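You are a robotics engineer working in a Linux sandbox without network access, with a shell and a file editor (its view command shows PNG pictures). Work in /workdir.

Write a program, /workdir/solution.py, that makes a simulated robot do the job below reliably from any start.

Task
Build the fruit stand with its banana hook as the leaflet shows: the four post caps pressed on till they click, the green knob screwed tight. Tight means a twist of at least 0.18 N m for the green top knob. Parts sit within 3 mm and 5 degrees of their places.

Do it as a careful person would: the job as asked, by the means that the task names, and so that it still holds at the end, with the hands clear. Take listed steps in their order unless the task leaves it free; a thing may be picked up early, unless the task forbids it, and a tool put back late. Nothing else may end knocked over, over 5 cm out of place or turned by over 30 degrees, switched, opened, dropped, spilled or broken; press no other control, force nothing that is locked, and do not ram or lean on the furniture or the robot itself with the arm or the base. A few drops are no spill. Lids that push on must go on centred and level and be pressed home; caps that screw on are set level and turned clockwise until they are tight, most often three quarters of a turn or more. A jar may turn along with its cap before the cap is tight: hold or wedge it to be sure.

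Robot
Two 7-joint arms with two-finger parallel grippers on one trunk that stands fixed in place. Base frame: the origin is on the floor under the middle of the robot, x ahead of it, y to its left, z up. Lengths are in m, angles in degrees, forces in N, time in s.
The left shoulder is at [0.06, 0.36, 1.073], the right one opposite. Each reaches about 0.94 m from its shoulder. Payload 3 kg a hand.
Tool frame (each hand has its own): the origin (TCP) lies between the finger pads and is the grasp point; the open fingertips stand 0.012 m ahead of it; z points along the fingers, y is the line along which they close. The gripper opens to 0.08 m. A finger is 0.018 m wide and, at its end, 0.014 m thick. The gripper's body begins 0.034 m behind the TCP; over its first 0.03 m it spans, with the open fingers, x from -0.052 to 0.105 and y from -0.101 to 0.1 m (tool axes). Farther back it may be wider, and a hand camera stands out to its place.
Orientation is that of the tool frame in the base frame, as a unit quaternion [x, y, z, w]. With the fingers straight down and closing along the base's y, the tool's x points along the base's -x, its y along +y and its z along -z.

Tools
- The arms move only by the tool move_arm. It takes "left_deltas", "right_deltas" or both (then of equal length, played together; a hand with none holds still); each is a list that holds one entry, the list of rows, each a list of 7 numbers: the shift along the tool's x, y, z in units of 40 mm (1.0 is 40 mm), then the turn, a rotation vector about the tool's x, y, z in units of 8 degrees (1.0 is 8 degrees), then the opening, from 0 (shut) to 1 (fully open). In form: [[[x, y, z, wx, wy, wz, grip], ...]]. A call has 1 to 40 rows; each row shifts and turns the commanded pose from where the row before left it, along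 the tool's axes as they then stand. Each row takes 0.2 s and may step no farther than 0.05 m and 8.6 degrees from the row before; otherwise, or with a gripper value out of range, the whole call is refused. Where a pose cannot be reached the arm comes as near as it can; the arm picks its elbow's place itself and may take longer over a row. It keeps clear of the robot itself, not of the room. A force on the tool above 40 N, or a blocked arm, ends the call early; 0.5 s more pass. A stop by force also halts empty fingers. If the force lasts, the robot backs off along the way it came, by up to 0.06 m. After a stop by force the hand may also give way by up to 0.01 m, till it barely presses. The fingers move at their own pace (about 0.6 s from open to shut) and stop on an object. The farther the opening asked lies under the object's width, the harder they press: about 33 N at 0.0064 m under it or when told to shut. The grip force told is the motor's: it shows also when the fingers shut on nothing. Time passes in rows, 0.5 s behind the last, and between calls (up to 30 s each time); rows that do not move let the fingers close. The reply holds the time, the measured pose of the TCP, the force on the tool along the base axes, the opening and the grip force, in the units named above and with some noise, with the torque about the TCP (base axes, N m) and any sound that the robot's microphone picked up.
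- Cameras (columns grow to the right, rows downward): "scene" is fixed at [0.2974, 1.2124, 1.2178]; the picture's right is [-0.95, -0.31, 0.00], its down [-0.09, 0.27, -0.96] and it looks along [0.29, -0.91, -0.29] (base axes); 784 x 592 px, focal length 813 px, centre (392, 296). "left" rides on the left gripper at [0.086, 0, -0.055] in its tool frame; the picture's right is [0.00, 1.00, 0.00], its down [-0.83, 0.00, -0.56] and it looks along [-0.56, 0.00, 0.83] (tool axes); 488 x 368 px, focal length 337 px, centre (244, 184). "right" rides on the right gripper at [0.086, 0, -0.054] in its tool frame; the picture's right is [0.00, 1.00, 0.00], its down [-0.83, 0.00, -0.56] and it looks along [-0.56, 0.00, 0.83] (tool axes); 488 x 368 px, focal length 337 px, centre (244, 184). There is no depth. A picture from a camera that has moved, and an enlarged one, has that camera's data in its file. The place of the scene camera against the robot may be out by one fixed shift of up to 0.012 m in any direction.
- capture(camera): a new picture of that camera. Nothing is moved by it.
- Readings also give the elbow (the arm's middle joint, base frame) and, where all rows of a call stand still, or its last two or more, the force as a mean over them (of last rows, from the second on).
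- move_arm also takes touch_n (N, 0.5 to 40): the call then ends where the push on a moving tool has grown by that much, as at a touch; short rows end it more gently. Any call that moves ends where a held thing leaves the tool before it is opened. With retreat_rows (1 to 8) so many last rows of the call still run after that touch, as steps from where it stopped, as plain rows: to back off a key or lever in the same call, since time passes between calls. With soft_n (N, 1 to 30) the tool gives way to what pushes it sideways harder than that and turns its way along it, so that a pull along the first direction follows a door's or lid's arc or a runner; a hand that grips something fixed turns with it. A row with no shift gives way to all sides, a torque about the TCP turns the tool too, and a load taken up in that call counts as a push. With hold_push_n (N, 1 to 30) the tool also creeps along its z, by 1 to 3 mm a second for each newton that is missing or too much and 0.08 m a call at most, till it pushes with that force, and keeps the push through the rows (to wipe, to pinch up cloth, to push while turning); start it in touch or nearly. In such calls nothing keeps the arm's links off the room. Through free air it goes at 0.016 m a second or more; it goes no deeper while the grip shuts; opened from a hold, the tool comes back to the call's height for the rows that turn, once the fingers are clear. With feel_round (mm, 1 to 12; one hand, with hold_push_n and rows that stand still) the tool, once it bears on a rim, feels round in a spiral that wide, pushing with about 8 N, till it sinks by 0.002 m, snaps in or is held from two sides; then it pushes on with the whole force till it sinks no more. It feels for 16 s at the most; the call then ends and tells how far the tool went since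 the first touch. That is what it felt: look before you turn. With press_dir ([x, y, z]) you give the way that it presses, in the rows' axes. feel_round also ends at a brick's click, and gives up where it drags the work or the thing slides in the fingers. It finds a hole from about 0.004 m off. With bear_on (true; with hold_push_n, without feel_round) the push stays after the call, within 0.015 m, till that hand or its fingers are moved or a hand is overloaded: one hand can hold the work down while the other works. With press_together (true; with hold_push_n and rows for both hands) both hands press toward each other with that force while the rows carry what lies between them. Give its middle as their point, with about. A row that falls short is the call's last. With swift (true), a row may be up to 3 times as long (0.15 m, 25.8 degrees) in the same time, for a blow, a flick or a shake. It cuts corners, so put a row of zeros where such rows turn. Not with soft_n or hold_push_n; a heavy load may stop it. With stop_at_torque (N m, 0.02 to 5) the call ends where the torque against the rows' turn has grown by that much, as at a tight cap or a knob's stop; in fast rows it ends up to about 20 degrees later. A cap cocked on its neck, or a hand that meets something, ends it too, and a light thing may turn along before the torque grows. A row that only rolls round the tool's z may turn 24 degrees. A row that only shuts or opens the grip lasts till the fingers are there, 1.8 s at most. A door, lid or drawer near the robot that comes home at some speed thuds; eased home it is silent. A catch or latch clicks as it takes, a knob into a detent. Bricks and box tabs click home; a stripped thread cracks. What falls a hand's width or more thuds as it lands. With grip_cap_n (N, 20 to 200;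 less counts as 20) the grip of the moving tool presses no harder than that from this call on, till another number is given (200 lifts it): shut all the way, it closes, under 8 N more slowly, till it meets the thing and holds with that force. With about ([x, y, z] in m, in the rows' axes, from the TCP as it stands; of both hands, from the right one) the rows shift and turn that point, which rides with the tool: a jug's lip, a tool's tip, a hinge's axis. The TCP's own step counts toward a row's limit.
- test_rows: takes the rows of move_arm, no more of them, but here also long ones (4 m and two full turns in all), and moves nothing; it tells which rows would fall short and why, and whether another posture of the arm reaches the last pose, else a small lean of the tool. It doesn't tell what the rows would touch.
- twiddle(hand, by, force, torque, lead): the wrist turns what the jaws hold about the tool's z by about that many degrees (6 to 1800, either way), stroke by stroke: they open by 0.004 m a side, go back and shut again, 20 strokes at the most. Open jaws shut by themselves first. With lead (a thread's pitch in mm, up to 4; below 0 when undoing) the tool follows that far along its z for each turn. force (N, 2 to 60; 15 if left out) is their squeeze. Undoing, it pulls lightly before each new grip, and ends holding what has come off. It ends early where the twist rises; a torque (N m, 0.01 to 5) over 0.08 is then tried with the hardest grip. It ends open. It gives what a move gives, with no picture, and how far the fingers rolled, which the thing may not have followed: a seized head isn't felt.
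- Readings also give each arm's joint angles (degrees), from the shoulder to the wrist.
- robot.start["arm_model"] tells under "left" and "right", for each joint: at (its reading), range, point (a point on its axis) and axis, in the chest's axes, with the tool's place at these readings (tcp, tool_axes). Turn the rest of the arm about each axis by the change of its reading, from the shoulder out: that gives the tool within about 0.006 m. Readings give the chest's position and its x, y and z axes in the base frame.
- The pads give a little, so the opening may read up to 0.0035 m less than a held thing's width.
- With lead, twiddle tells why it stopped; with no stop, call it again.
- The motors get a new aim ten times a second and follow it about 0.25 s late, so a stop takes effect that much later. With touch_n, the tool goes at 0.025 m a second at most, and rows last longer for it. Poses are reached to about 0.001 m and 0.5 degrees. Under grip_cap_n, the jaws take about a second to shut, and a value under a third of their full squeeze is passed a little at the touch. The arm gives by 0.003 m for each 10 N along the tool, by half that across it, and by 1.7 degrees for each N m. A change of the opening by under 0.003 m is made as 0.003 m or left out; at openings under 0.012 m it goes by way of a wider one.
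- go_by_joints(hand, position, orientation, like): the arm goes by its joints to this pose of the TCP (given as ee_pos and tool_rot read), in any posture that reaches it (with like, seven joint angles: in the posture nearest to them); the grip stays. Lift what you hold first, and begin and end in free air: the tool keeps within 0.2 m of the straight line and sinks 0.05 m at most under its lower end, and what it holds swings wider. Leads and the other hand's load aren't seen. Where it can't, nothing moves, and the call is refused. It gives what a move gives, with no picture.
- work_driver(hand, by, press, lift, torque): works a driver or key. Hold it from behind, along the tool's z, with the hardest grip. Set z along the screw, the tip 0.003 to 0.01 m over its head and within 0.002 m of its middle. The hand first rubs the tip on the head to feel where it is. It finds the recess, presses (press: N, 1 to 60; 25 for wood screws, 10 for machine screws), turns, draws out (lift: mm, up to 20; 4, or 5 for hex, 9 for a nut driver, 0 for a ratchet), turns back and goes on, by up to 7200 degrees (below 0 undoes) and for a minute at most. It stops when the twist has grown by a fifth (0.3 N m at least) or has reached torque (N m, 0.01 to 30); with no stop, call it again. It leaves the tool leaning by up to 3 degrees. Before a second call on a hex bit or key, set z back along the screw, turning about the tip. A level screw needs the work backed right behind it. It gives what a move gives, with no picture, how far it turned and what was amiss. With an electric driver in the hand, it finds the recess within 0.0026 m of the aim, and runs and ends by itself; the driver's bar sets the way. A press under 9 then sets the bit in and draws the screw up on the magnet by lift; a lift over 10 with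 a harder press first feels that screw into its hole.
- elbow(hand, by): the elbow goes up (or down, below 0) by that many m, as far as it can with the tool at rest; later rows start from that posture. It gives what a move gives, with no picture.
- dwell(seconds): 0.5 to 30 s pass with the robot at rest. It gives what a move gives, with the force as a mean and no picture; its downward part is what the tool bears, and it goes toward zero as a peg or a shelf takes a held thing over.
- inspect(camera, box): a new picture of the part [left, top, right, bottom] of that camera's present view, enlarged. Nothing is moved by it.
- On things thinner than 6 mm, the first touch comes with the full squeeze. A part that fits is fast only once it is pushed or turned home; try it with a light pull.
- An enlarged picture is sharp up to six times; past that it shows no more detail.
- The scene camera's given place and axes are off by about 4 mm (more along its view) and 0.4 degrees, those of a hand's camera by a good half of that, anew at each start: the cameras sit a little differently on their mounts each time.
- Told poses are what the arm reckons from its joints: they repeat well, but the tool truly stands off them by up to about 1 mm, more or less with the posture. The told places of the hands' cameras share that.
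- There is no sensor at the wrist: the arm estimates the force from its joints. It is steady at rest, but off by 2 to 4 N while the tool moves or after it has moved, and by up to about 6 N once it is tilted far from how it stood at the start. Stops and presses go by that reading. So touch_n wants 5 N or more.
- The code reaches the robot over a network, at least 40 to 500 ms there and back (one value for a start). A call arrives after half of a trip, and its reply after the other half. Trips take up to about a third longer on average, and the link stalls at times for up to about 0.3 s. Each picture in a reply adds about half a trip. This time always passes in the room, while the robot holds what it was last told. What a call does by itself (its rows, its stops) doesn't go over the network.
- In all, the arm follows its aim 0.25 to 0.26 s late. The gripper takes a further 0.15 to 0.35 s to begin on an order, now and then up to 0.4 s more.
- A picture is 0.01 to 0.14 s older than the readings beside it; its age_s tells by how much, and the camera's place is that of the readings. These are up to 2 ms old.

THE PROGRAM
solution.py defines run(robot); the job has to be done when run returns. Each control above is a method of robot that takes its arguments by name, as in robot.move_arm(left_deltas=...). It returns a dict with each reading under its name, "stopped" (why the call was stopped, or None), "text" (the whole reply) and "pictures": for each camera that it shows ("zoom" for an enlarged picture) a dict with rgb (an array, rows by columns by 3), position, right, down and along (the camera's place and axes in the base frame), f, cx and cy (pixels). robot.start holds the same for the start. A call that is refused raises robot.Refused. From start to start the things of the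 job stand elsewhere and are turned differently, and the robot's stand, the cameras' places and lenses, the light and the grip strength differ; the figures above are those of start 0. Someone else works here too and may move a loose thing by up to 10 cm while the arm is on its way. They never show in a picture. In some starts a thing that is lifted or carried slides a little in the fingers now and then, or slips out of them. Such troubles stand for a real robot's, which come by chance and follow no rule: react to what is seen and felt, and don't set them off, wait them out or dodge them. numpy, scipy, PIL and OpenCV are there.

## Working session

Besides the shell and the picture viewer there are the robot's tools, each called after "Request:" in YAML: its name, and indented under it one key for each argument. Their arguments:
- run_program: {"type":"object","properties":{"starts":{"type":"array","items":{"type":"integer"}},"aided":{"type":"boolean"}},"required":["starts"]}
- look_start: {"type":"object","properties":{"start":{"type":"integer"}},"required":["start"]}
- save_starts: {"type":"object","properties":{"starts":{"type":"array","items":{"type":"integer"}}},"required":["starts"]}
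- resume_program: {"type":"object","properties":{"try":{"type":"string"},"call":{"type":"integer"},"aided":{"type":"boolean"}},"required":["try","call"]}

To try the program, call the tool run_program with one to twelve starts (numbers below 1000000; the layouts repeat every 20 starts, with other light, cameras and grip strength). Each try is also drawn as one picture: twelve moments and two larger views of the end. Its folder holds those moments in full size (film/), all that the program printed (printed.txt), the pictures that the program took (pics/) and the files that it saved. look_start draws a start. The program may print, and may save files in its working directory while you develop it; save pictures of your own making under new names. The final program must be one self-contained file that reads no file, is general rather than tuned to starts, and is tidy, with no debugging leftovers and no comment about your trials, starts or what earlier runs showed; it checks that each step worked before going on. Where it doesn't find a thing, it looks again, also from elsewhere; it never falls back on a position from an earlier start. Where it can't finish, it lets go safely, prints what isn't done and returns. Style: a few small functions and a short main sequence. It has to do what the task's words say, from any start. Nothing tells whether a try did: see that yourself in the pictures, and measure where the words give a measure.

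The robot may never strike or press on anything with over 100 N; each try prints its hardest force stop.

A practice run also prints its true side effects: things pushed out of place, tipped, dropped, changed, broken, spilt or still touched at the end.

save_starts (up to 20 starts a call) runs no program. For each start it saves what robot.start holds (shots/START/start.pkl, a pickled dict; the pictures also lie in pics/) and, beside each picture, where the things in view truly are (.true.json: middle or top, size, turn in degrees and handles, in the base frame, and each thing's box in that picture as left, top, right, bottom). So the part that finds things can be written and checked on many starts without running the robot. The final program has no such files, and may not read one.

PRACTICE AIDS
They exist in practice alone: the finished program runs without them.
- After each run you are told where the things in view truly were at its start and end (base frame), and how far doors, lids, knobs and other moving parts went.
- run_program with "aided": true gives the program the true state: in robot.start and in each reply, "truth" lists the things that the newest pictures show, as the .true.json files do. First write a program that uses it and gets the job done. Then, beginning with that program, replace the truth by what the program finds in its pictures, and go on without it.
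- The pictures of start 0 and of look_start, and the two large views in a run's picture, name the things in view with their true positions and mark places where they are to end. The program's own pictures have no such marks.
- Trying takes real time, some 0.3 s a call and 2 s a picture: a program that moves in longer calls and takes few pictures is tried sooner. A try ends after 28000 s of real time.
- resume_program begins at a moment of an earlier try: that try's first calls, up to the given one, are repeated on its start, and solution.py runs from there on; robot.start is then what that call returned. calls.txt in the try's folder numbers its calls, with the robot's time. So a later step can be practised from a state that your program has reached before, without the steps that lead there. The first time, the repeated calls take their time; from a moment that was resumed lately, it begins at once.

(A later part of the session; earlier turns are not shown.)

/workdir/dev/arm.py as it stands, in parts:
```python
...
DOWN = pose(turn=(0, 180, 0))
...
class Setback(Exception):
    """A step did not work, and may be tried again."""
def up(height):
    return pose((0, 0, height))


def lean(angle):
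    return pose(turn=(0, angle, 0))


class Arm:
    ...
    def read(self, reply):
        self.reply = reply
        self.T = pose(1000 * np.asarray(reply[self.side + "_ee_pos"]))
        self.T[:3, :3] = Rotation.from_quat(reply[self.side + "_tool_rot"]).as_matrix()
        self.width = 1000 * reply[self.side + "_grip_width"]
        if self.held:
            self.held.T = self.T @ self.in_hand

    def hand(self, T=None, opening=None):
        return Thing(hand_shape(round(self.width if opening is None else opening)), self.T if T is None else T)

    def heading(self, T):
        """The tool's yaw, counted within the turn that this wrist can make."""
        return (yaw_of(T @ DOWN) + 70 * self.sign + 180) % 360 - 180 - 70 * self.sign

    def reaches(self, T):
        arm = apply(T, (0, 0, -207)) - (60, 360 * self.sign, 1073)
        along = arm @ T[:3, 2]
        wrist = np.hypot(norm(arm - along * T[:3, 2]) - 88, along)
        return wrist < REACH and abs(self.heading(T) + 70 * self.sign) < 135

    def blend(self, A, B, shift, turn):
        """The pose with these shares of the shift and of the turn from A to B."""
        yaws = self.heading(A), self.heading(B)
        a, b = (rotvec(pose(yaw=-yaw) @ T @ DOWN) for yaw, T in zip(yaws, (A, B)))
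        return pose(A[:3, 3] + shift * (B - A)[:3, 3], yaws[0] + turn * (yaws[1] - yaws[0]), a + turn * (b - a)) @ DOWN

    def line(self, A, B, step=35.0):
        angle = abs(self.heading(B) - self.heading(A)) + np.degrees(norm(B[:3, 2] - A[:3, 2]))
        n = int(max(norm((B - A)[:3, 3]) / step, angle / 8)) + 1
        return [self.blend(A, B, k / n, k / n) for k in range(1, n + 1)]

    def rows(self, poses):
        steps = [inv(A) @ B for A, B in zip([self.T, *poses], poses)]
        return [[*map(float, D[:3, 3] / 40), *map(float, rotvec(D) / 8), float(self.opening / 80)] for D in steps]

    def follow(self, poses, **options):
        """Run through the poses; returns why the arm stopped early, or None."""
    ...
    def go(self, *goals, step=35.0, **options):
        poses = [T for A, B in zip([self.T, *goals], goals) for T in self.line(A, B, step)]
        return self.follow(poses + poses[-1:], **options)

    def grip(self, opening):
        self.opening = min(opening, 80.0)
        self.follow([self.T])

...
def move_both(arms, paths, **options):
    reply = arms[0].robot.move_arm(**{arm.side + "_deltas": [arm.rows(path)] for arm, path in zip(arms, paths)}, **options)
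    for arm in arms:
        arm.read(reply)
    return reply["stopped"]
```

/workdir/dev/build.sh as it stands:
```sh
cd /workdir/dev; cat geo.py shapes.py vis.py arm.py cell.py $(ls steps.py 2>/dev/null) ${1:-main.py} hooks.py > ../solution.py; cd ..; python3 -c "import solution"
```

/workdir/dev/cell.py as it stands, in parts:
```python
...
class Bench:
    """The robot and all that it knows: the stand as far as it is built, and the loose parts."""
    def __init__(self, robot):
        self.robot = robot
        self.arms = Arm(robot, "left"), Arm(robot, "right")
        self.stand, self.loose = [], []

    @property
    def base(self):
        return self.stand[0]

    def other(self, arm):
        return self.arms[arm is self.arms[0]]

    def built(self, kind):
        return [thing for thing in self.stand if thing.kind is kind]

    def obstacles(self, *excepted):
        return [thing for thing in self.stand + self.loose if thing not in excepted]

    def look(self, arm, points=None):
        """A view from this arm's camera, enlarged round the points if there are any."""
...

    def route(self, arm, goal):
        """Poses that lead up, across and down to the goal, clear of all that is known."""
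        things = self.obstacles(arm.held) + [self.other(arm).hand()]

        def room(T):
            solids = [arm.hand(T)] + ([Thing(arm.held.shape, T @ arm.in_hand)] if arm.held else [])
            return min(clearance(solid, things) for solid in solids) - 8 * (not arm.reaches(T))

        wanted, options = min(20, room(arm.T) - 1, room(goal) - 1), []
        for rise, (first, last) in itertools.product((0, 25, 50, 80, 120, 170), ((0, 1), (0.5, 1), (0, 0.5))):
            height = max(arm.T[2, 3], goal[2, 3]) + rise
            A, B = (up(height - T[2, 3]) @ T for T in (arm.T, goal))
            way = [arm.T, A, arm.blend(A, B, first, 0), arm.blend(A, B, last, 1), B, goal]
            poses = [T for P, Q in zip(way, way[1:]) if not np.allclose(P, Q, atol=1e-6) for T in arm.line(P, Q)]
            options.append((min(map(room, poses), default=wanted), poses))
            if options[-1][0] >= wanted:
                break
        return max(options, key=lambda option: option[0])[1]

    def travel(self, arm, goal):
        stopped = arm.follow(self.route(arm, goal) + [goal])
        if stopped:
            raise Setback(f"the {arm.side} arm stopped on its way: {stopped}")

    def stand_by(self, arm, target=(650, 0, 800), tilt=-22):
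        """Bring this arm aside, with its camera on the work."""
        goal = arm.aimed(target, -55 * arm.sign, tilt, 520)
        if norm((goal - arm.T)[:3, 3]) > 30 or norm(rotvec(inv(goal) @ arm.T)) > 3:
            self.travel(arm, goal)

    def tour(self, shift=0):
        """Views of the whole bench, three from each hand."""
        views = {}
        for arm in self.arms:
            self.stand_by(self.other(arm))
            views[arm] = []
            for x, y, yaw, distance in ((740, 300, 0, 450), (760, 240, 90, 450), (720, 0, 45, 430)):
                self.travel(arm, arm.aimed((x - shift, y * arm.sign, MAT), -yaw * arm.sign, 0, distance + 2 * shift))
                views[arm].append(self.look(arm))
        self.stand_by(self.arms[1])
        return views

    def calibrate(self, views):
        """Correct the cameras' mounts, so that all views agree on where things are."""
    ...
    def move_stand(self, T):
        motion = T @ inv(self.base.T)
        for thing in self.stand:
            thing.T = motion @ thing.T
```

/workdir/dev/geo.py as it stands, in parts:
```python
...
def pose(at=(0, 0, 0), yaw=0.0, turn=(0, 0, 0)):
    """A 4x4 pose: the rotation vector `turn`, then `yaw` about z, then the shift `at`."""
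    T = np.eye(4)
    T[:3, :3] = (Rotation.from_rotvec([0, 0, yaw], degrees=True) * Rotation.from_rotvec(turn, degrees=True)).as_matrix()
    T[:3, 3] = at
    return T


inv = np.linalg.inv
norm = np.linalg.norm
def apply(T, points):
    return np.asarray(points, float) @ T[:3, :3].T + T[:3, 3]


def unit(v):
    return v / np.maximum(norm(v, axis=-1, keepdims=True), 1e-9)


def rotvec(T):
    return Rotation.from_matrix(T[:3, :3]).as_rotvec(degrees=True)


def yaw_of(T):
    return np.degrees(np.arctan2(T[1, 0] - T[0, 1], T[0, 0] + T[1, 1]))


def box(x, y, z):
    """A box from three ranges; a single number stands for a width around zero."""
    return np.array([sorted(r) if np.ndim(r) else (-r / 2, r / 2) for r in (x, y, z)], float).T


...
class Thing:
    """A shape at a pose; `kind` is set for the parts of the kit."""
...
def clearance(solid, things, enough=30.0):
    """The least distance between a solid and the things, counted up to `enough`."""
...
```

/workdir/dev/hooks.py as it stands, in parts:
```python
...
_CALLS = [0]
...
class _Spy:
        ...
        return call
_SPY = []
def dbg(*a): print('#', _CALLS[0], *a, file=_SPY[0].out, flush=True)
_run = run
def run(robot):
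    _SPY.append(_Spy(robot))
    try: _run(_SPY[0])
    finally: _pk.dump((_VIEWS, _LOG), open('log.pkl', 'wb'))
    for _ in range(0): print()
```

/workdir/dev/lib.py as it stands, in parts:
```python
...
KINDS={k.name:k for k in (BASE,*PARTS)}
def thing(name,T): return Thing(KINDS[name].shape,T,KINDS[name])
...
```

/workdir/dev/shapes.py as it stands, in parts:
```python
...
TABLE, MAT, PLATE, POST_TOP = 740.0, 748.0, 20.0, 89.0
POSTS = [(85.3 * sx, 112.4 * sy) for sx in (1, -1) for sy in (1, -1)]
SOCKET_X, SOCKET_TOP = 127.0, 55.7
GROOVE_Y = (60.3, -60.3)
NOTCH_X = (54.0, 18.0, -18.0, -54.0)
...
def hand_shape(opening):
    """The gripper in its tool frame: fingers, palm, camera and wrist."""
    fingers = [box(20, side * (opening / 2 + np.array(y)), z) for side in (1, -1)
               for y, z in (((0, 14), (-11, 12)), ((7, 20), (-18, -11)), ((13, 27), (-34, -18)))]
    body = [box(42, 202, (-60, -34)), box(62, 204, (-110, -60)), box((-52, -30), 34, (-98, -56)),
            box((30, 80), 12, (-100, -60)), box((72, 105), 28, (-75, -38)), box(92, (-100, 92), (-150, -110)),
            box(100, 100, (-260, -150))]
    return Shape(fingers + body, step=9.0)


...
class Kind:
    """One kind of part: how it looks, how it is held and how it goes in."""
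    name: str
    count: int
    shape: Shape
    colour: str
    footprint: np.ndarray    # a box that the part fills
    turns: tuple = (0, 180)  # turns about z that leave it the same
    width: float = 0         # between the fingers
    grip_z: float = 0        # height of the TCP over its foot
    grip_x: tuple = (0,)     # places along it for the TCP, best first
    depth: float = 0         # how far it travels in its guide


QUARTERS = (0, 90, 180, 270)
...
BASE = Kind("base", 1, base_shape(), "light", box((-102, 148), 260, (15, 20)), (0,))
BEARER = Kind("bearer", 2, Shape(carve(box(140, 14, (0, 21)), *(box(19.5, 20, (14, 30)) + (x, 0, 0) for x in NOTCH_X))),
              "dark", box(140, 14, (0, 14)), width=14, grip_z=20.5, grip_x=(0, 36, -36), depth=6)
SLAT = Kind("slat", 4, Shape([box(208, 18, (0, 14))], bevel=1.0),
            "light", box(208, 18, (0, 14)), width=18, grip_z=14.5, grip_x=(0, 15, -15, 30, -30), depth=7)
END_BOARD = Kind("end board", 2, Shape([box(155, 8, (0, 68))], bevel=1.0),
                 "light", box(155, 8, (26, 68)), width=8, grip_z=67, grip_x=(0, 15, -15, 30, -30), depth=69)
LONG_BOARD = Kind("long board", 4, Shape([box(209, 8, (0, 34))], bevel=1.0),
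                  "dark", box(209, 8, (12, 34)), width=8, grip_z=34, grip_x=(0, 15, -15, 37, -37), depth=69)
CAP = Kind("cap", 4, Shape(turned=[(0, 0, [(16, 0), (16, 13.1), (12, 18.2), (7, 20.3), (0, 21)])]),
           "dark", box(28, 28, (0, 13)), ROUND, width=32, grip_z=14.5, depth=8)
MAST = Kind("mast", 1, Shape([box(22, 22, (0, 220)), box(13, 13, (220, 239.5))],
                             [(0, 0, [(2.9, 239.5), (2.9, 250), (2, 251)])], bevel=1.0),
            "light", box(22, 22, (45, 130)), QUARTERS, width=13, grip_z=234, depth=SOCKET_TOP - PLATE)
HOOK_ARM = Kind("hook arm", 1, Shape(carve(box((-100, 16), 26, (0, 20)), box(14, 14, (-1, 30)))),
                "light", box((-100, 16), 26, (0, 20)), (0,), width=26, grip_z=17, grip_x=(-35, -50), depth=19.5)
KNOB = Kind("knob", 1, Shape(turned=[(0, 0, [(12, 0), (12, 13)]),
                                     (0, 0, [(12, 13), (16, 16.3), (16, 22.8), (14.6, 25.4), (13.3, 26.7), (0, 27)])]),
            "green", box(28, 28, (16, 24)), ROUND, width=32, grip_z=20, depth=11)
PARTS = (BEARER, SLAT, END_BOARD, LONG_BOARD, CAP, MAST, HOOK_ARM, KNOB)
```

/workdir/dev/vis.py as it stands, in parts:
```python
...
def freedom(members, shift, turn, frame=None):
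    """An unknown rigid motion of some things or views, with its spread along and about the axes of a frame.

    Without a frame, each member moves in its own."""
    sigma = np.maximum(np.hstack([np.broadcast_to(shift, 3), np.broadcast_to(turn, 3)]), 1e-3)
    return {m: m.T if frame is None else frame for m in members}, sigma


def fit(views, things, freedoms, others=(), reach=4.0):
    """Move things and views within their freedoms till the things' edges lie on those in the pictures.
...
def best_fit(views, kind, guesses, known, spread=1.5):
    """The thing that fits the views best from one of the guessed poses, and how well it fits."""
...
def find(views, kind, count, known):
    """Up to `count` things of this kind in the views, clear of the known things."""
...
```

```bash
cd /workdir/dev; python3 - <<'EOF'
s=open('cell.py').read()
a=s.index('    def route'); b=s.index('    def stand_by')
s=s[:a]+'''    def route(self, arm, goal):
        """Poses that lead up, across and down to the goal, clear of all that is known."""
        things = self.obstacles(arm.held) + [self.other(arm).hand()]

        def room(T):
            solids = [arm.hand(T)] + ([Thing(arm.held.shape, T @ arm.in_hand)] if arm.held else [])
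            return min(clearance(solid, things) for solid in solids) - 8 * (not arm.reaches(T))

        options = []
        for rise, (first, last) in itertools.product((0, 25, 50, 80, 120, 170), ((0, 1), (0.5, 1), (0, 0.5))):
            height = max(arm.T[2, 3], goal[2, 3]) + rise
            A, B = (up(height - T[2, 3]) @ T for T in (arm.T, goal))
            way = [A, arm.blend(A, B, first, 0), arm.blend(A, B, last, 1), B]
            options.append((min(map(room, [A] + arm.path(*way))), way))
            if options[-1][0] >= 22:
                break
        dbg('route', arm.side, goal[:3, 3], round(arm.heading(goal)), 'room', max(o[0] for o in options), len(options))
        A, *way, B = max(options, key=lambda option: option[0])[1]
        return arm.path(arm.T, A) + [A] + arm.path(A, *way, B) + [B] + arm.path(B, goal)

    def travel(self, arm, goal):
        stopped = arm.follow(self.route(arm, goal))
        if stopped:
            raise Setback(f"the {arm.side} arm stopped on its way: {stopped}")

'''+s[b:]
s=s.replace('''            self.loose = []
            for kind in PARTS:
                self.loose += find(every, kind, kind.count - len(self.built(kind)), self.obstacles())
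            self.calibrate(views)
            if len(self.stand + self.loose) == 1 + sum(kind.count for kind in PARTS):
                return
''','''            self.loose = []
            for _ in range(2):
                for kind in filter(self.missing, PARTS):
                    self.loose += find(every, kind, self.missing(kind), self.obstacles())
                self.calibrate(views)
                if not any(map(self.missing, PARTS)):
                    return
''')
s=s.replace('''    def obstacles(self''','''    def missing(self, kind):
        return kind.count - sum(thing.kind is kind for thing in self.stand + self.loose)

    def obstacles(self''')
s=s.replace("(760, 240, 90, 450)","(780, 240, 90, 450)")
open('cell.py','w').write(s)
s=open('arm.py').read()
a=s.index('    def line'); b=s.index('    def rows')
s=s[:a]+'''    def path(self, *corners, step=35.0):
        """Poses a row apart on the straight lines between these corners."""
        poses = []
        for A, B in zip(corners, corners[1:]):
            angle = abs(self.heading(B) - self.heading(A)) + np.degrees(norm(B[:3, 2] - A[:3, 2]))
            n = int(np.ceil(max(norm((B - A)[:3, 3]) / step, angle / 8) - 1e-3))
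            poses += [self.blend(A, B, k / n, k / n) for k in range(1, n + 1)]
        return poses

'''+s[b:]
s=s.replace('''        poses = [T for A, B in zip([self.T, *goals], goals) for T in self.line(A, B, step)]
        return self.follow(poses + poses[-1:], **options)''','''        return self.follow(self.path(self.T, *goals, step=step) + [goals[-1]], **options)''')
open('arm.py','w').write(s)
s=open('shapes.py').read()
s=s.replace("PARTS = (BEARER, SLAT, END_BOARD, LONG_BOARD, CAP, MAST, HOOK_ARM, KNOB)","PARTS = (KNOB, CAP, MAST, HOOK_ARM, BEARER, SLAT, END_BOARD, LONG_BOARD)")
s=s.replace("width=8, grip_z=34,","width=8, grip_z=35,").replace("width=8, grip_z=67","width=8, grip_z=62")
open('shapes.py','w').write(s)
EOF
cat > steps.py <<'EOF'


# ---------------------------------------------------------------- taking a part

@dataclass
class Grasp:
    arm: Arm
    part: Thing
    turn: np.ndarray    # the turn of the part's frame that suits its seat
    hold: np.ndarray    # the tool in that frame
    cant: np.ndarray    # a small sideways lean while taking it, for reach


def drawback(arm, T, opening, things, lift):
    """What speaks against working with the tool at this pose."""
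    if not (arm.reaches(T) and arm.reaches(up(lift) @ T)):
        return 200.0
    room = clearance(arm.hand(T, opening), things, 12)
    return (12 - room) ** 2 / 8 + 50 * (room < 0.5) + ((arm.heading(T) + 70 * arm.sign) / 80) ** 2


def plan_grasp(bench, kind, seat):
    """The arm, the loose part and the grasp that leave most room, both where it lies and in its seat."""
    parts = [part for part in bench.loose if part.kind is kind]
    holds = [(rank + abs(angle) / 4, pose((x, 0, kind.grip_z + abs(angle) / 8), yaw) @ DOWN @ lean(angle))
             for (rank, x), yaw, angle in itertools.product(enumerate(kind.grip_x), {180, *kind.turns}, (0, 8, -8, 15, -15))]
    best, least = None, 200.0
    for arm, (cost, hold) in itertools.product(bench.arms, sorted(holds, key=lambda pair: pair[0])):
        if cost < least:
            cost += drawback(arm, seat @ hold, kind.width + 5, bench.obstacles(*parts), kind.depth + 15)
        for part, turn, angle in itertools.product(parts, kind.turns, (0, 3, -3, 6, -6, 9, -9)):
            extra = cost + 4 * abs(angle) + norm(part.T[:2, 3] - (0, 300 * arm.sign)) / 100
            if extra < least:
                grasp = Grasp(arm, part, pose(yaw=turn), hold, pose(turn=(angle, 0, 0)))
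                extra += drawback(arm, part.T @ grasp.turn @ hold @ grasp.cant, kind.width + 12, bench.obstacles(part), 45)
                if extra < least:
                    best, least = grasp, extra
    if not best:
        raise Setback(f"no {kind.name} is to be had")
    dbg('plan', kind.name, best.arm.side, best.part.T[:3, 3], 'hold', best.hold[:3, 3], rotvec(best.hold @ DOWN), 'cant', rotvec(best.cant), 'heads', best.arm.heading(best.part.T @ best.turn @ best.hold).round(), best.arm.heading(seat @ best.hold).round(), 'cost', round(least, 1))
    return best


def look_over(bench, arm, part):
    """Measure a loose part again from close above it."""
    views = [bench.look(arm)]
    seen, share = best_fit(views, part.kind, [part.T], bench.obstacles(part), spread=0.3)
    dbg('look_over', part.kind.name, (inv(part.T) @ seen.T)[:3, 3], rotvec(inv(part.T) @ seen.T), round(share, 2))
    if share < 0.45:
        raise Setback(f"the {part.kind.name} is not where it was")
    part.T = up(part.T[2, 3] - seen.T[2, 3]) @ seen.T


def check_hold(arm, kind):
    if abs(arm.width - kind.width + 1) > 3.5:
        raise Setback(f"the {kind.name} is not in the {arm.side} hand")


def take(bench, grasp, seat):
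    arm, part = grasp.arm, grasp.part
    part.T = part.T @ grasp.turn
    bench.stand_by(bench.other(arm), seat[:3, 3])
    arm.opening = 80.0
    bench.travel(arm, arm.within_reach(up(100) @ part.T @ grasp.hold @ grasp.cant))
    look_over(bench, arm, part)
    goal = part.T @ grasp.hold @ grasp.cant
    arm.opening = part.kind.width + 2 * np.clip(clearance(arm.hand(goal, part.kind.width), bench.obstacles(part)) - 3, 4, 10)
    if arm.go(up(35) @ goal, step=15) or arm.go(goal, step=5, touch_n=10):
        raise Setback(f"the fingers met something over the {part.kind.name}")
    arm.grip(0)
    check_hold(arm, part.kind)
    arm.held, arm.in_hand = part, inv(grasp.hold)
    arm.go(up(45) @ arm.T, step=8)
    check_hold(arm, part.kind)


# ---------------------------------------------------------------- putting it in

def miss(part, T):
    """How far the part's corners stand off those of this pose, sideways."""
    return norm((apply(part.T, part.shape.corners) - apply(T, part.shape.corners))[:, :2], axis=1).max()


def measure(bench, arm, part, reach):
    """Fit the part and the stand to what both hands see; returns how well the part fits."""
    around = apply(part.T, part.shape.corners)
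    around = np.vstack([around + (25, 25, 10), around - (25, 25, 30)])
    views = [bench.look(arm), bench.look(bench.other(arm), around)]
    stand = [thing for thing in bench.stand if thing is not part]
    before = part.T, bench.base.T  # dbg(
    for reach in (reach, 2):
        freedoms = [freedom([part], reach, reach / 2), freedom(stand, (reach / 2, reach / 2, 0), (0, 0, reach / 4), bench.base.T),
                    freedom(views[:1], 0.5, 0.1), freedom(views[1:], 1.0, 0.15),
                    *(freedom([thing], thing.kind.play[:3], thing.kind.play[3:]) for thing in stand if any(thing.kind.play))]
        shares = fit(views, [part, *stand], freedoms, bench.loose, reach)
    dbg('measure', part.kind.name, 'part', (inv(before[0]) @ part.T)[:3, 3], rotvec(inv(before[0]) @ part.T), 'base', (inv(before[1]) @ bench.base.T)[:3, 3], rotvec(inv(before[1]) @ bench.base.T)[2:], 'share', round(shares[part], 2), round(shares[bench.base], 2))
    if arm.held:
        arm.in_hand = inv(arm.T) @ part.T
    return shares[part]


def line_up(bench, arm, seat, height):
    """Bring the held part straight over its seat, by sight."""
    part = arm.held
    for attempt in range(5):
        goal = up(height) @ seat() @ inv(arm.in_hand)
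        for _ in range(3):
            arm.go(up(4) @ goal, goal, step=4)
            dbg('  settle', (inv(seat()) @ part.T)[:3, 3], rotvec(inv(seat()) @ part.T), round(miss(part, seat()), 2))
            if miss(part, seat()) < 0.4:
                break
        check_hold(arm, part.kind)
        measure(bench, arm, part, 2.5)
        dbg('  lined', (inv(seat()) @ part.T)[:3, 3], rotvec(inv(seat()) @ part.T), round(miss(part, seat()), 2))
        if miss(part, seat()) < 0.5 + 0.1 * attempt:
            return


def above(part, seat):
    return (part.T - seat())[2, 3]


def set_in(bench, arm, seat):
    """Lower the held part into its guide till it rests."""
    part, depth = arm.held, arm.held.kind.depth
    for _ in range(3):
        line_up(bench, arm, seat, depth + 3)
        start = arm.T
        entry, end = (up(z - above(part, seat)) @ start for z in (depth - 4, -1.5))
        arm.follow(arm.path(start, entry, step=1.5) + arm.path(entry, end, step=4), touch_n=10)
        dbg('set_in', part.kind.name, 'above', round(above(part, seat), 2), arm.reply['stopped'])
        if above(part, seat) < 2:
            return
        arm.go(start, step=5)
    raise Setback(f"the {part.kind.name} does not go in")


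def let_go(bench, arm):
    part, arm.held = arm.held, None
    arm.grip(part.kind.width + 2 * np.clip(clearance(arm.hand(), bench.obstacles(part)) - 2, 2.5, 8))
    arm.go(up(35) @ arm.T, step=8)
    arm.opening = 80.0
    arm.go(arm.within_reach(up(60) @ arm.T))


def build_in(bench, kind, seat, fasten=set_in):
    grasp = plan_grasp(bench, kind, seat())
    arm, part = grasp.arm, grasp.part
    take(bench, grasp, seat())
    bench.travel(arm, up(kind.depth + 15) @ seat() @ grasp.hold)
    check_hold(arm, kind)
    measure(bench, arm, part, 4)
    fasten(bench, arm, seat)
    let_go(bench, arm)
    measure(bench, arm, part, 3)
    dbg('placed', kind.name, (inv(seat()) @ part.T)[:3, 3], rotvec(inv(seat()) @ part.T))
    print(kind.name, (inv(seat()) @ part.T)[:3, 3], rotvec(inv(seat()) @ part.T))  # dbg(
    part.T = seat()
    bench.loose.remove(part)
    bench.stand.append(part)


# ---------------------------------------------------------------- moving the stand

def slide(bench, goal):
    """Take the two near posts and slide the stand over the table to this pose."""
    height, width = (POST_TOP + CAP.grip_z, CAP.width) if bench.built(CAP) else (POST_TOP - 14, 26)
    holds = [pose((-85.3, 112.4 * arm.sign, height), -90 * arm.sign) @ DOWN for arm in bench.arms]
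    for arm, hold in zip(bench.arms, holds):
        arm.opening = 80.0
        bench.travel(arm, up(110) @ bench.base.T @ hold)
    see_stand(bench)
    for arm, hold in zip(bench.arms, holds):
        arm.opening = width + 24
        if arm.go(up(45) @ bench.base.T @ hold, step=15) or arm.go(bench.base.T @ hold, step=5, touch_n=10):
            raise Setback("the fingers met something over a post")
    for arm in bench.arms:
        arm.opening = 0.0
    move_both(bench.arms, [[arm.T] for arm in bench.arms])
    start, motion = bench.base.T, inv(bench.base.T) @ goal
    shares = np.linspace(0, 1, int(norm(motion[:3, 3]) / 6 + abs(yaw_of(motion))) + 2)[1:]
    way = [start @ pose(k * motion[:3, 3], k * yaw_of(motion)) @ inv(start) for k in shares]
    move_both(bench.arms, [[step @ arm.T for step in way] for arm in bench.arms])
    bench.move_stand(goal)
    for arm in bench.arms:
        arm.opening = width + 24
    move_both(bench.arms, [[arm.T] for arm in bench.arms])
    for arm in bench.arms:
        arm.go(up(40) @ arm.T, step=10)
        arm.opening = 80.0
        arm.go(up(70) @ arm.T)
    see_stand(bench)


def see_stand(bench):
    views = [bench.look(arm) for arm in bench.arms]
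    seen, share = best_fit(views, BASE, [bench.base.T], bench.obstacles(bench.base), spread=0.7)
    dbg('see_stand', seen.T[:3, 3], yaw_of(seen.T).round(2), (inv(bench.base.T) @ seen.T)[:3, 3], round(share, 2))
    bench.move_stand(seen.T)
EOF
cat > main.py <<'EOF'


def on(thing, at, yaw=0):
    """A seat on a thing, which follows the thing."""
    return lambda: thing.T @ pose(at, yaw)


def in_notches(bench, x):
    """The seat of a slat, which follows both bearers."""
    def seat():
        left, right = ((inv(bench.base.T) @ bearer.T)[0, 3] for bearer in bench.built(BEARER))
        return bench.base.T @ pose((x + (left + right) / 2, 0, 28), 90 - np.degrees((left - right) / np.ptp(GROOVE_Y)))
    return seat


def run(robot):
    bench = Bench(robot)
    survey(bench)
    base = bench.base
    slide(bench, pose((680, 15, TABLE)))
    for y in GROOVE_Y:
        build_in(bench, BEARER, on(base, (0, y, 14)))
    slide(bench, pose((625, 0, TABLE)))
    for x in NOTCH_X:
        build_in(bench, SLAT, in_notches(bench, x))
    for y in (112.4, -112.4):
        build_in(bench, END_BOARD, on(base, (0, y, PLATE)))
    for z, x in itertools.product((PLATE, PLATE + 34), (85.3, -85.3)):
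        build_in(bench, LONG_BOARD, on(base, (x, 0, z), 90))
    for x, y in POSTS:
        build_in(bench, CAP, on(base, (x, y, POST_TOP)))
    build_in(bench, MAST, on(base, (SOCKET_X, 0, PLATE)))
    build_in(bench, HOOK_ARM, on(bench.built(MAST)[0], (0, 0, 220)))
    build_in(bench, KNOB, on(bench.built(MAST)[0], (0, 0, 240)))


def survey(bench):
    bench.survey()
EOF
python3 - <<'EOF'
s=open('shapes.py').read()
s=s.replace("    depth: float = 0         # how far it travels in its guide\n","    depth: float = 0         # how far it travels in its guide\n    play: tuple = (0,) * 6   # how far it can shift and turn there\n")
s=s.replace("grip_x=(0, 36, -36), depth=6)","grip_x=(0, 36, -36), depth=6,\n              play=(0.5, 0.3, 0, 0, 0, 0.2))")
s=s.replace("depth=SOCKET_TOP - PLATE)","depth=SOCKET_TOP - PLATE,\n            play=(0.3, 0.3, 0.3, 0.7, 0.7, 1))")
open('shapes.py','w').write(s)
s=open('arm.py').read()
s=s.replace('''    def blend(self''','''    def within_reach(self, T):
        """This pose, leaned toward the shoulder as far as the reach asks."""
        axis = unit(np.cross((0, 0, -1), T[:3, 3] - (60, 360 * self.sign, 1073)))
        leaned = [pose(T[:3, 3], turn=angle * axis) @ pose(-T[:3, 3]) @ T for angle in range(0, 31, 2)]
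        return next(filter(self.reaches, leaned), T)

    def blend(self''')
open('arm.py','w').write(s)
EOF
cat > fake.py <<'EOF'
"""kinematic stand-in for the robot: checks plans, routes and reach on the saved layouts"""
import sys
from lib import *
import lib
NAMES={'bamboo base with posts':BASE,'long dark board':LONG_BOARD,'floor slat':SLAT,'end board with hand slot':END_BOARD,'notched bearer':BEARER,'mast':MAST,'banana hook arm':HOOK_ARM,'green top knob':KNOB}
def layout(n):
    th={}
    for c in('scene','left','right'):
        for t in json.load(open(f'/workdir/shots/{n}/pics/000_{c}.true.json'))['things']: th[(t['name'],tuple(t['centre']))]=t
    out=[]
    for t in th.values():
        k=NAMES.get(t['name'])
        if not k: continue
        c=np.array(t['centre'])*1000; z=t['foot_top_z'][0]*1000
        yaw=t['yaw']+(0 if k in(LONG_BOARD,SLAT,END_BOARD) else 90); yaw=(yaw+90)%180-90
        T=pose((c[0],c[1],z),yaw)@pose({BASE:(-22.8,0,0),HOOK_ARM:(61,0,0)}.get(k,(0,0,0)))
        out.append(Thing(k.shape,T,k))
    h=[t for t in out if t.kind is HOOK_ARM]
    if h:
        for x in(-73,-8):
            for y in(-70,-135): out.append(Thing(CAP.shape,pose(apply(h[0].T,(x,y,0))),CAP))
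    return out
class Fake:
    def __init__(s,n):
        s.start=pickle.load(open(f'/workdir/shots/{n}/start.pkl','rb')); s.r=dict(s.start); s.r['stopped']=None; s.calls=0; s.rowsn=0
    def move_arm(s,**k):
        s.calls+=1
        for arm in s.bench.arms:
            rows=k.get(arm.side+'_deltas')
            if rows:
                T=arm.T; bad=0; low=99
                for r in rows[0]:
                    assert norm(r[:3])*40<50 and norm(r[3:6])*8<8.6,r
                    T=T@pose(np.array(r[:3])*40,turn=np.array(r[3:6])*8); s.rowsn+=1
                    bad+=not arm.reaches(T)
                if bad: print('   UNREACHED rows',bad,arm.side,T[:3,3])
                s.r[arm.side+'_ee_pos']=T[:3,3]/1000; s.r[arm.side+'_tool_rot']=Rotation.from_matrix(T[:3,:3]).as_quat()
                s.r[arm.side+'_grip_width']=r[6]*.08 or s.w/1000
        return dict(s.r)
def go(n,verbose):
    G=vars(lib); exec(compile(open('/workdir/dev/main.py').read(),'main.py','exec'),G)
    f=Fake(n); L=layout(n); f.w=26
    def dbg(*a):
        if a[0]=='plan': f.w=KINDS[a[1]].width
        if a[0]=='plan' and (verbose or a[-1]>35): print(*a)
        if a[0]=='route' and a[5]<22: print('  ',*a)
    def survey(b):
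        f.bench=b; b.stand=[t for t in L if t.kind is BASE]; b.loose=[t for t in L if t.kind is not BASE]
        if any(map(b.missing,PARTS)): raise Setback('layout incomplete')
        b.home=b.base.T
        for a in b.arms: b.stand_by(a)
    G.update(dbg=dbg,survey=survey,look_over=lambda *a:None,measure=lambda *a,**k:1,see_stand=lambda *a:None,print=lambda *a:None)
    t=time.time()
    try: G['run'](f)
    except Setback as e: print('SETBACK',e)
    print(n,'calls',f.calls,'rows',f.rowsn,'cpu',round(time.time()-t))
for n in sys.argv[2:]: go(int(n),int(sys.argv[1]))
EOF
python3 fake.py 1 0
```

```text
plan bearer right [ 714. -161.  748.] hold [ 0.   0.  20.5] [ 0. -0.  0.] cant [0. 0. 0.] heads 1.0 0.0 cost 21.9
plan bearer right [ 715. -206.  748.] hold [-36.    0.   20.5] [ 0. -0.  0.] cant [0. 0. 0.] heads 1.0 0.0 cost 22.0
   route right [594.7 -97.4 925. ] 90 room 20.700000000000074 18
plan slat left [581. 325. 748.] hold [-15.    0.   14.5] [  0.  -0. 180.] cant [0. 0. 0.] heads -90.0 -90.0 cost 12.8
plan slat left [625. 325. 748.] hold [ 0.   0.  14.5] [  0.  -0. 180.] cant [0. 0. 0.] heads -90.0 -90.0 cost 24.7
plan slat left [669. 325. 748.] hold [ 0.   0.  14.5] [  0.  -0. 180.] cant [0. 0. 0.] heads -90.0 -90.0 cost 25.1
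plan slat left [713. 325. 748.] hold [ 0.   0.  14.5] [  0.  -0. 180.] cant [-6.  0.  0.] heads -90.0 -90.0 cost 56.7
plan end board right [ 836. -228.  748.] hold [ 0.  0. 62.] [ 0. -0.  0.] cant [0. 0. 0.] heads 91.0 0.0 cost 11.4
   UNREACHED rows 2 right [ 836. -228.  910.]
plan end board right [ 876. -227.  748.] hold [ 0.  0. 62.] [ 0. -0.  0.] cant [9. 0. 0.] heads 91.0 0.0 cost 45.6
plan long board left [753. 325. 748.] hold [ 0.  0. 35.] [  0.  -0. 180.] cant [0. 0. 0.] heads -90.0 -90.0 cost 23.4
plan long board left [791. 325. 748.] hold [ 0.  0. 35.] [  0.  -0. 180.] cant [0. 0. 0.] heads -90.0 -90.0 cost 20.9
plan long board left [829. 325. 748.] hold [ 0.  0. 35.] [  0.  -0. 180.] cant [0. 0. 0.] heads -90.0 -90.0 cost 8.9
plan long board left [867. 325. 748.] hold [15.  0. 35.] [  0.  -0. 180.] cant [-3.  0.  0.] heads -90.0 -90.0 cost 21.8
plan cap right [ 703.22 -331.2   748.  ] hold [ 0.   0.  15.5] [ 6.28 -6.28 89.84] cant [0. 0. 0.] heads 60.0 90.0 cost 17.6
plan cap right [ 704.36 -396.19  748.  ] hold [ 0.   0.  14.5] [ 0. -0. 90.] cant [0. 0. 0.] heads 60.0 90.0 cost 16.2
plan cap right [ 769.35 -395.05  748.  ] hold [ 0.   0.  14.5] [ 0. -0. 90.] cant [0. 0. 0.] heads 30.0 90.0 cost 17.1
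plan cap right [ 768.21 -330.06  748.  ] hold [ 0.   0.  14.5] [ 0. -0. 90.] cant [0. 0. 0.] heads 120.0 90.0 cost 17.2
plan mast right [ 860. -377.  748.] hold [  0.   0. 235.] [ 6.28 -6.28 89.84] cant [0. 0. 0.] heads 1.0 90.0 cost 11.4
plan hook arm right [ 774.99 -259.94  748.  ] hold [-35.   0.  17.] [ 0. -0.  0.] cant [0. 0. 0.] heads 1.0 0.0 cost 9.3
plan knob right [ 629. -363.  748.] hold [ 0.  0. 21.] [ 0. -8.  0.] cant [0. 0. 0.] heads 61.0 0.0 cost 9.9
0 calls 255 rows 1965 cpu 9
```

```bash
cd /workdir/dev; python3 - <<'EOF'
s=open('steps.py').read()
s=s.replace('''    holds = [(rank + abs(angle) / 4, pose(''','''    holds = [(rank + abs(angle) / 4 + 10 * (yaw not in kind.turns), pose(''')
a=s.index("        for part, turn, angle in"); b=s.index("    if not best:")
s=s[:a]+'''        for part, turn in itertools.product(parts, kind.turns):
            if cost < least:
                T = part.T @ pose(yaw=turn) @ hold
                cant = next((C for C in CANTS if arm.reaches(T @ C) and arm.reaches(up(45) @ T @ C)), CANTS[0])
                total = cost + 4 * norm(rotvec(cant)) + norm(part.T[:2, 3] - (0, 300 * arm.sign)) / 100
                if total < least:
                    total += drawback(arm, T @ cant, kind.width + 8, bench.obstacles(part), 45)
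                if total < least:
                    best, least = Grasp(arm, part, pose(yaw=turn), hold, cant), total
'''+s[b:]
s=s.replace('''@dataclass
class Grasp:''','''CANTS = [pose(turn=(angle, 0, 0)) for angle in sorted(range(-12, 13), key=abs)]


@dataclass
class Grasp:''')
open('steps.py','w').write(s)
s=open('shapes.py').read()
s=s.replace("box((-100, 16), 26, (0, 20))","box((-16, 100), 26, (0, 20))").replace("grip_x=(-35, -50)","grip_x=(35, 50)").replace("width=18, grip_z=14.5","width=18, grip_z=16")
s=s.replace("for y, z in (((0, 14), (-11, 12)), ((7, 20), (-18, -11)), ((13, 27), (-34, -18)))]","for y, z in (((0, 14), (-11, 12)), ((7, 21), (-20, -11)), ((13, 27), (-34, -20)))]")
open('shapes.py','w').write(s)
s=open('main.py').read()
s=s.replace("(0, 0, 220))","(0, 0, 220), 180)")
open('main.py','w').write(s)
s=open('fake.py').read()
s=s.replace("HOOK_ARM:(61,0,0)}.get(k,(0,0,0)))","HOOK_ARM:(61,0,0)}.get(k,(0,0,0)),180*(k is HOOK_ARM))").replace("(x,y,0))),CAP","(-x,-y,0))),CAP")
open('fake.py','w').write(s)
s=open('cell.py').read()
s=s.replace('''        A, *way, B = max(options, key=lambda option: option[0])[1]
        return arm.path(arm.T, A) + [A] + arm.path(A, *way, B) + [B] + arm.path(B, goal)
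''','''        way = max(options, key=lambda option: option[0])[1]
        return arm.path(arm.T, way[0]) + way[:1] + arm.path(*way)
''').replace('''"""Poses that lead up, across and down to the goal, clear of all that is known."""''','''"""Poses that lead up and across to a place over the goal, clear of all that is known."""''')
s=s.replace("stopped = arm.follow(self.route(arm, goal))","stopped = arm.follow(self.route(arm, goal)) or arm.go(goal)")
open('cell.py','w').write(s)
EOF
python3 fake.py 1 0; (python3 fake.py 0 1 2 3 4 5 6 7 8 9 > /tmp/a.txt & python3 fake.py 0 10 11 12 13 14 15 16 17 18 19 > /tmp/b.txt; wait; cat /tmp/a.txt /tmp/b.txt | cut -c1-150)
```

```text
plan bearer right [ 714. -161.  748.] hold [ 0.   0.  20.5] [ 0. -0.  0.] cant [0. 0. 0.] heads 1.0 0.0 cost 21.9
plan bearer right [ 715. -206.  748.] hold [-36.    0.   20.5] [ 0. -0.  0.] cant [0. 0. 0.] heads 1.0 0.0 cost 22.0
   route right [594.7 -97.4 925. ] 90 room 20.70000000000003 18
plan slat left [581. 325. 748.] hold [-15.   0.  16.] [  0.  -0. 180.] cant [0. 0. 0.] heads -90.0 -90.0 cost 10.3
plan slat left [625. 325. 748.] hold [ 0.  0. 16.] [  0.  -0. 180.] cant [0. 0. 0.] heads -90.0 -90.0 cost 22.2
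plan slat left [669. 325. 748.] hold [ 0.  0. 16.] [  0.  -0. 180.] cant [0. 0. 0.] heads -90.0 -90.0 cost 22.6
plan slat left [713. 325. 748.] hold [ 0.  0. 16.] [  0.  -0. 180.] cant [0. 0. 0.] heads -90.0 -90.0 cost 33.5
plan end board right [ 836. -228.  748.] hold [ 0.  0. 62.] [ 0. -0.  0.] cant [0. 0. 0.] heads 91.0 0.0 cost 10.7
   UNREACHED rows 1 right [ 836.   -228.   1038.06]
plan end board right [ 876. -227.  748.] hold [-15.   0.  63.] [ 0. -8.  0.] cant [7. 0. 0.] heads 91.0 0.0 cost 42.5
   UNREACHED rows 1 right [ 876.26 -242.   1035.5 ]
   UNREACHED rows 2 right [ 876.26 -242.    911.  ]
   UNREACHED rows 3 right [ 610.  -112.4 1027. ]
plan long board left [753. 325. 748.] hold [ 0.  0. 35.] [  0.  -0. 180.] cant [0. 0. 0.] heads -90.0 -90.0 cost 22.9
plan long board left [791. 325. 748.] hold [ 0.  0. 35.] [  0.  -0. 180.] cant [0. 0. 0.] heads -90.0 -90.0 cost 20.4
plan long board left [829. 325. 748.] hold [ 0.  0. 35.] [  0.  -0. 180.] cant [0. 0. 0.] heads -90.0 -90.0 cost 8.4
plan long board left [867. 325. 748.] hold [15.  0. 35.] [  0.  -0. 180.] cant [-3.  0.  0.] heads -90.0 -90.0 cost 21.8
plan cap right [ 703.22 -331.2   748.  ] hold [ 0.   0.  15.5] [ 6.28 -6.28 89.84] cant [0. 0. 0.] heads 60.0 90.0 cost 17.6
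plan cap right [ 704.36 -396.19  748.  ] hold [ 0.   0.  14.5] [ 0. -0. 90.] cant [0. 0. 0.] heads 60.0 90.0 cost 16.2
plan cap right [ 769.35 -395.05  748.  ] hold [ 0.   0.  14.5] [ 0. -0. 90.] cant [0. 0. 0.] heads 30.0 90.0 cost 17.1
plan cap right [ 768.21 -330.06  748.  ] hold [ 0.   0.  14.5] [ 0. -0. 90.] cant [0. 0. 0.] heads 120.0 90.0 cost 17.2
plan mast right [ 860. -377.  748.] hold [  0.   0. 235.] [ 6.28 -6.28 89.84] cant [0. 0. 0.] heads 1.0 90.0 cost 11.4
plan hook arm right [ 774.99 -259.94  748.  ] hold [35.  0. 17.] [ 0. -0.  0.] cant [0. 0. 0.] heads 181.0 180.0 cost 11.6
plan knob right [ 629. -363.  748.] hold [ 0.  0. 21.] [ 0. -8.  0.] cant [0. 0. 0.] heads 61.0 0.0 cost 9.9
0 calls 317 rows 1982 cpu 10
1 calls 317 rows 1949 cpu 9
   UNREACHED rows 1 right [ 865.  -250.   995.5]
   UNREACHED rows 1 right [ 865. -250.  911.]
   UNREACHED rows 4 right [ 610.  -112.4 1027. ]
2 calls 317 rows 1986 cpu 10
   UNREACHED rows 1 right [ 865.  -250.   995.5]
   UNREACHED rows 1 right [ 865. -250.  911.]
   UNREACHED rows 4 right [ 610.  -112.4 1027. ]
3 calls 317 rows 1983 cpu 10
   UNREACHED rows 1 right [ 865.05 -249.96  995.5 ]
   UNREACHED rows 1 right [ 865.05 -249.96  910.  ]
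   UNREACHED rows 3 right [ 610.  -112.4  986. ]
4 calls 317 rows 1963 cpu 9
   UNREACHED rows 1 right [ 861.26 -246.    995.5 ]
   UNREACHED rows 2 right [ 861.26 -246.    911.  ]
   UNREACHED rows 4 right [ 610.  -112.4 1027. ]
5 calls 317 rows 1977 cpu 10
plan slat left [711. 310. 748.] hold [ 0.  0. 16.] [  0.  -0. 180.] cant [0. 0. 0.] heads -88.0 -90.0 cost 36.1
   UNREACHED rows 1 right [ 837.   -240.   1039.04]
plan end board right [ 877. -238.  748.] hold [ 0.  0. 62.] [ 0. -0.  0.] cant [8. 0. 0.] heads 93.0 0.0 cost 41.6
   UNREACHED rows 2 right [ 752.     0.  1070.7]
6 calls 317 rows 1959 cpu 9
   UNREACHED rows 3 right [ 752.     0.  1070.7]
7 calls 317 rows 1960 cpu 9
   route right [594.7 -97.4 925. ] 90 room 20.700000000000074 18
   UNREACHED rows 1 right [ 869.48 -247.99  995.5 ]
   UNREACHED rows 1 right [ 869.48 -247.99  911.  ]
   UNREACHED rows 4 right [ 610.  -112.4 1027. ]
8 calls 317 rows 1990 cpu 10
   UNREACHED rows 1 right [ 865.  -250.   995.5]
   UNREACHED rows 1 right [ 865. -250.  911.]
   UNREACHED rows 4 right [ 610.  -112.4 1027. ]
9 calls 317 rows 1993 cpu 10
   UNREACHED rows 4 right [ 752.     0.  1070.7]
10 calls 317 rows 1971 cpu 9
   UNREACHED rows 1 right [ 865.21 -254.98  995.5 ]
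   UNREACHED rows 1 right [ 865.21 -254.98  911.  ]
   UNREACHED rows 3 right [ 610.  -112.4 1027. ]
   UNREACHED rows 3 right [ 752.     0.  1070.7]
11 calls 317 rows 1986 cpu 10
   UNREACHED rows 1 right [ 836.   -237.   1038.62]
plan end board right [ 876. -235.  748.] hold [ 0.  0. 62.] [ 0. -0.  0.] cant [8. 0. 0.] heads 93.0 0.0 cost 41.6
12 calls 317 rows 1965 cpu 9
   route right [594.7 -97.4 925. ] 90 room 20.70000000000003 18
   UNREACHED rows 1 right [ 840.   -233.   1039.03]
   UNREACHED rows 1 right [ 840. -233.  910.]
plan end board right [ 880. -232.  748.] hold [-15.   0.  63.] [ 0. -8.  0.] cant [8. 0. 0.] heads 92.0 0.0 cost 46.1
   UNREACHED rows 1 right [ 880.52 -246.99 1035.5 ]
   UNREACHED rows 2 right [ 880.52 -246.99  911.  ]
   UNREACHED rows 4 right [ 610.  -112.4 1027. ]
   UNREACHED rows 2 right [ 752.     0.  1070.7]
13 calls 317 rows 2004 cpu 10
14 calls 317 rows 1984 cpu 9
15 calls 317 rows 1972 cpu 9
   UNREACHED rows 1 right [ 865.  -250.   995.5]
   UNREACHED rows 1 right [ 865. -250.  911.]
   UNREACHED rows 4 right [ 610.  -112.4 1027. ]
16 calls 317 rows 1971 cpu 10
   UNREACHED rows 1 right [ 865.  -250.   995.5]
   UNREACHED rows 1 right [ 865. -250.  911.]
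   UNREACHED rows 4 right [ 610.  -112.4 1027. ]
17 calls 317 rows 1969 cpu 10
   UNREACHED rows 1 right [ 865.  -250.   995.5]
   UNREACHED rows 1 right [ 865. -250.  911.]
   UNREACHED rows 4 right [ 610.  -112.4 1027. ]
18 calls 317 rows 1988 cpu 9
   UNREACHED rows 1 right [ 865.  -250.   995.5]
   UNREACHED rows 1 right [ 865. -250.  911.]
   UNREACHED rows 4 right [ 610.  -112.4 1027. ]
19 calls 317 rows 2003 cpu 9
```

```bash
cd /workdir/dev; python3 - <<'EOF'
s=open('arm.py').read()
s=s.replace("leaned = [pose(T[:3, 3], turn=angle * axis) @ pose(-T[:3, 3]) @ T for angle in range(0, 31, 2)]","leaned = (pose(T[:3, 3], turn=angle * axis) @ pose(-T[:3, 3]) @ T for angle in range(31))")
open('arm.py','w').write(s)
s=open('cell.py').read()
a=s.index("            way = [A, arm.blend"); b=s.index("    def travel")
s=s[:a]+'''            way = [*map(arm.within_reach, [A, *arm.path(A, arm.blend(A, B, first, 0), arm.blend(A, B, last, 1), B)])]
            options.append((min(map(room, way)), way))
            if options[-1][0] >= 22:
                break
        dbg('route', arm.side, goal[:3, 3], round(arm.heading(goal)), 'room', max(o[0] for o in options), len(options))
        way = max(options, key=lambda option: option[0])[1]
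        return arm.path(arm.T, way[0]) + way[:1] + arm.path(*way)

'''+s[b:]
s=s.replace("return min(clearance(solid, things) for solid in solids) - 8 * (not arm.reaches(T))","return min(clearance(solid, things) for solid in solids)")
open('cell.py','w').write(s)

s=open('hooks.py').read()
a=s.index("_SPY = []")
s=s[:a]+'''_SPY = []
def dbg(*a): print('#', _CALLS[0], *a, file=_SPY[0].out, flush=True)
_STEP = [0]
_DEPTH = [0]
_KINDS = {k.name: k for k in (BASE, *PARTS)}
_STATES = {}
def _step(f):
    def g(bench, *a, **k):
        if _DEPTH[0]: return f(bench, *a, **k)
        _STEP[0] += 1
        if _STEP[0] == 1 and _FROM:
            st = _OLD[1][_FROM[1]]
            bench.stand, bench.loose = ([Thing(_KINDS[n].shape, T, _KINDS[n]) for n, T in st[key]] for key in ('stand', 'loose'))
            for arm, (m, o) in zip(bench.arms, st['arms']): arm.mount, arm.opening = m, o
            for key, v in st['extra'].items(): setattr(bench, key, v)
        if _FROM and _STEP[0] < _FROM[1]: return
        if _STEP[0] > _UNTIL: raise _Done()
        _STATES[_STEP[0]] = dict(call=_CALLS[0], arms=[(a.mount, a.opening) for a in bench.arms], extra={k: v for k, v in vars(bench).items() if isinstance(v, (np.ndarray, float, int))},
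                                 **{key: [(t.kind.name, t.T) for t in getattr(bench, key)] for key in ('stand', 'loose')})
        dbg('=== STEP', _STEP[0], f.__name__, getattr(a[0], 'name', '') if a else '', 'wall', round(_tm.time() - _T0))
        _DEPTH[0] += 1
        try: return f(bench, *a, **k)
        finally: _DEPTH[0] -= 1; _dump()
    return g
class _Done(BaseException): pass
survey, slide, build_in = map(_step, (survey, slide, build_in))
_run = run
_T0 = _tm.time()
def _dump():
    _pk.dump((_VIEWS, _LOG), open('log.pkl', 'wb')); _pk.dump((_SPY[0].start, _STATES), open('state.pkl', 'wb'))
def run(robot):
    global _OLD
    spy = _Spy(robot); _SPY.append(spy)
    if _FROM:
        import glob
        _OLD = _pk.load(open(glob.glob(f'/workdir/runs/{_FROM[0]}*/state.pkl')[0], 'rb'))
        spy.start = {**robot.start, 'pictures': _OLD[0]['pictures']}
        _CALLS[0] = _OLD[1][_FROM[1]]['call']
        now = spy.start; init = Arm.__init__
        def init2(self, r, side):
            r.start = _OLD[0]; init(self, r, side); self.read(now)
        Arm.__init__ = init2
    try: _run(spy)
    except _Done: pass
    finally: _dump()
'''
open('hooks.py','w').write(s)
EOF
cat > build.sh <<'EOF'
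# usage: build.sh [until step] [run-number from-step]
cd /workdir/dev; cat geo.py shapes.py vis.py arm.py cell.py steps.py ${MAIN:-main.py} hooks.py > ../solution.py
echo "_UNTIL = ${1:-99}" >> ../solution.py
if [ -n "$2" ]; then echo "_FROM = ('$2', $3)" >> ../solution.py; python3 -c "
import pickle,glob;d=glob.glob('/workdir/runs/$2*')[0];print(d,'call',pickle.load(open(d+'/state.pkl','rb'))[1][$3]['call'])"; else echo "_FROM = None" >> ../solution.py; fi
cd ..; python3 -c "import solution"
EOF
python3 fake.py 0 13 8; sh build.sh 7
```

```text
   route right [594.7 -97.4 925. ] 90 room 20.700000000000045 18
plan end board right [ 880. -232.  748.] hold [-15.   0.  63.] [ 0. -8.  0.] cant [8. 0. 0.] heads 92.0 0.0 cost 46.1
13 calls 317 rows 2033 cpu 10
   route right [594.7 -97.4 925. ] 90 room 20.70000000000003 18
8 calls 317 rows 2031 cpu 10
```

Request:
run_program:
  starts: [19]

```text
start 19: the program ran to its end; ended at 312 s after 200 calls; force stops 0; side effects: none; picture: runs/008_start19/film.png
truly, at the start (base frame, m): bamboo base with posts middle [0.788, 0.02, 0.788], turned -96.0 degrees; long dark board middle [0.867, 0.325, 0.765], turned -90.0 degrees; floor slat middle [0.713, 0.325, 0.755], turned -90.0 degrees; long dark board middle [0.829, 0.325, 0.765], turned -90.0 degrees; floor slat middle [0.669, 0.325, 0.755], turned -90.0 degrees; long dark board middle [0.791, 0.325, 0.765], turned -90.0 degrees; floor slat middle [0.625, 0.325, 0.755], turned -90.0 degrees; long dark board middle [0.753, 0.325, 0.765], turned -90.0 degrees; floor slat middle [0.581, 0.325, 0.755], turned -90.0 degrees; end board with hand slot middle [0.865, -0.235, 0.782], turned -90.0 degrees; notched bearer middle [0.705, -0.165,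 0.758], turned -90.0 degrees; end board with hand slot middle [0.825, -0.235, 0.782], turned -90.0 degrees; notched bearer middle [0.705, -0.21, 0.758], turned -90.0 degrees; mast middle [0.845, -0.385, 0.873], turned -90.0 degrees; banana hook arm middle [0.703, -0.265, 0.76], turned -90.0 degrees; green top knob middle [0.615, -0.365, 0.761], turned -90.0 degrees
truly, at the end (base frame, m): bamboo base with posts middle [0.648, 0.0, 0.788], turned -90.0 degrees; long dark board middle [0.867, 0.325, 0.765], turned -90.0 degrees; floor slat middle [0.713, 0.325, 0.755], turned -90.0 degrees; long dark board middle [0.829, 0.325, 0.765], turned -90.0 degrees; floor slat middle [0.669, 0.325, 0.755], turned -90.0 degrees; long dark board middle [0.791, 0.325, 0.765], turned -90.0 degrees; floor slat middle [0.644, -0.001, 0.775], turned -90.0 degrees; long dark board middle [0.753, 0.325, 0.765], turned -90.0 degrees; floor slat middle [0.68, -0.001, 0.775], turned -90.0 degrees; end board with hand slot middle [0.865, -0.235, 0.782], turned -90.0 degrees; notched bearer middle [0.626, -0.06, 0.764], turned -90.0 degrees; end board with hand slot middle [0.825, -0.235, 0.782], turned -90.0 degrees; notched bearer middle [0.625, 0.06, 0.764], turned -90.0 degrees; mast middle [0.845, -0.385, 0.873], turned -90.0 degrees; banana hook arm middle [0.703, -0.265, 0.76], turned -90.0 degrees; dark post cap middle [0.692, -0.335, 0.758], turned -90.0 degrees
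bearer [0.22 0.31 0.02] [-0.   -0.09  0.04]
bearer [ 0.28  0.44 -0.  ] [ 0.44 -0.   -0.2 ]
slat [-1.3  -0.61  0.07] [-0.95 -0.14 -0.14]
slat [-1.02 -0.46  0.04] [-1.1  -0.19 -0.15]
```

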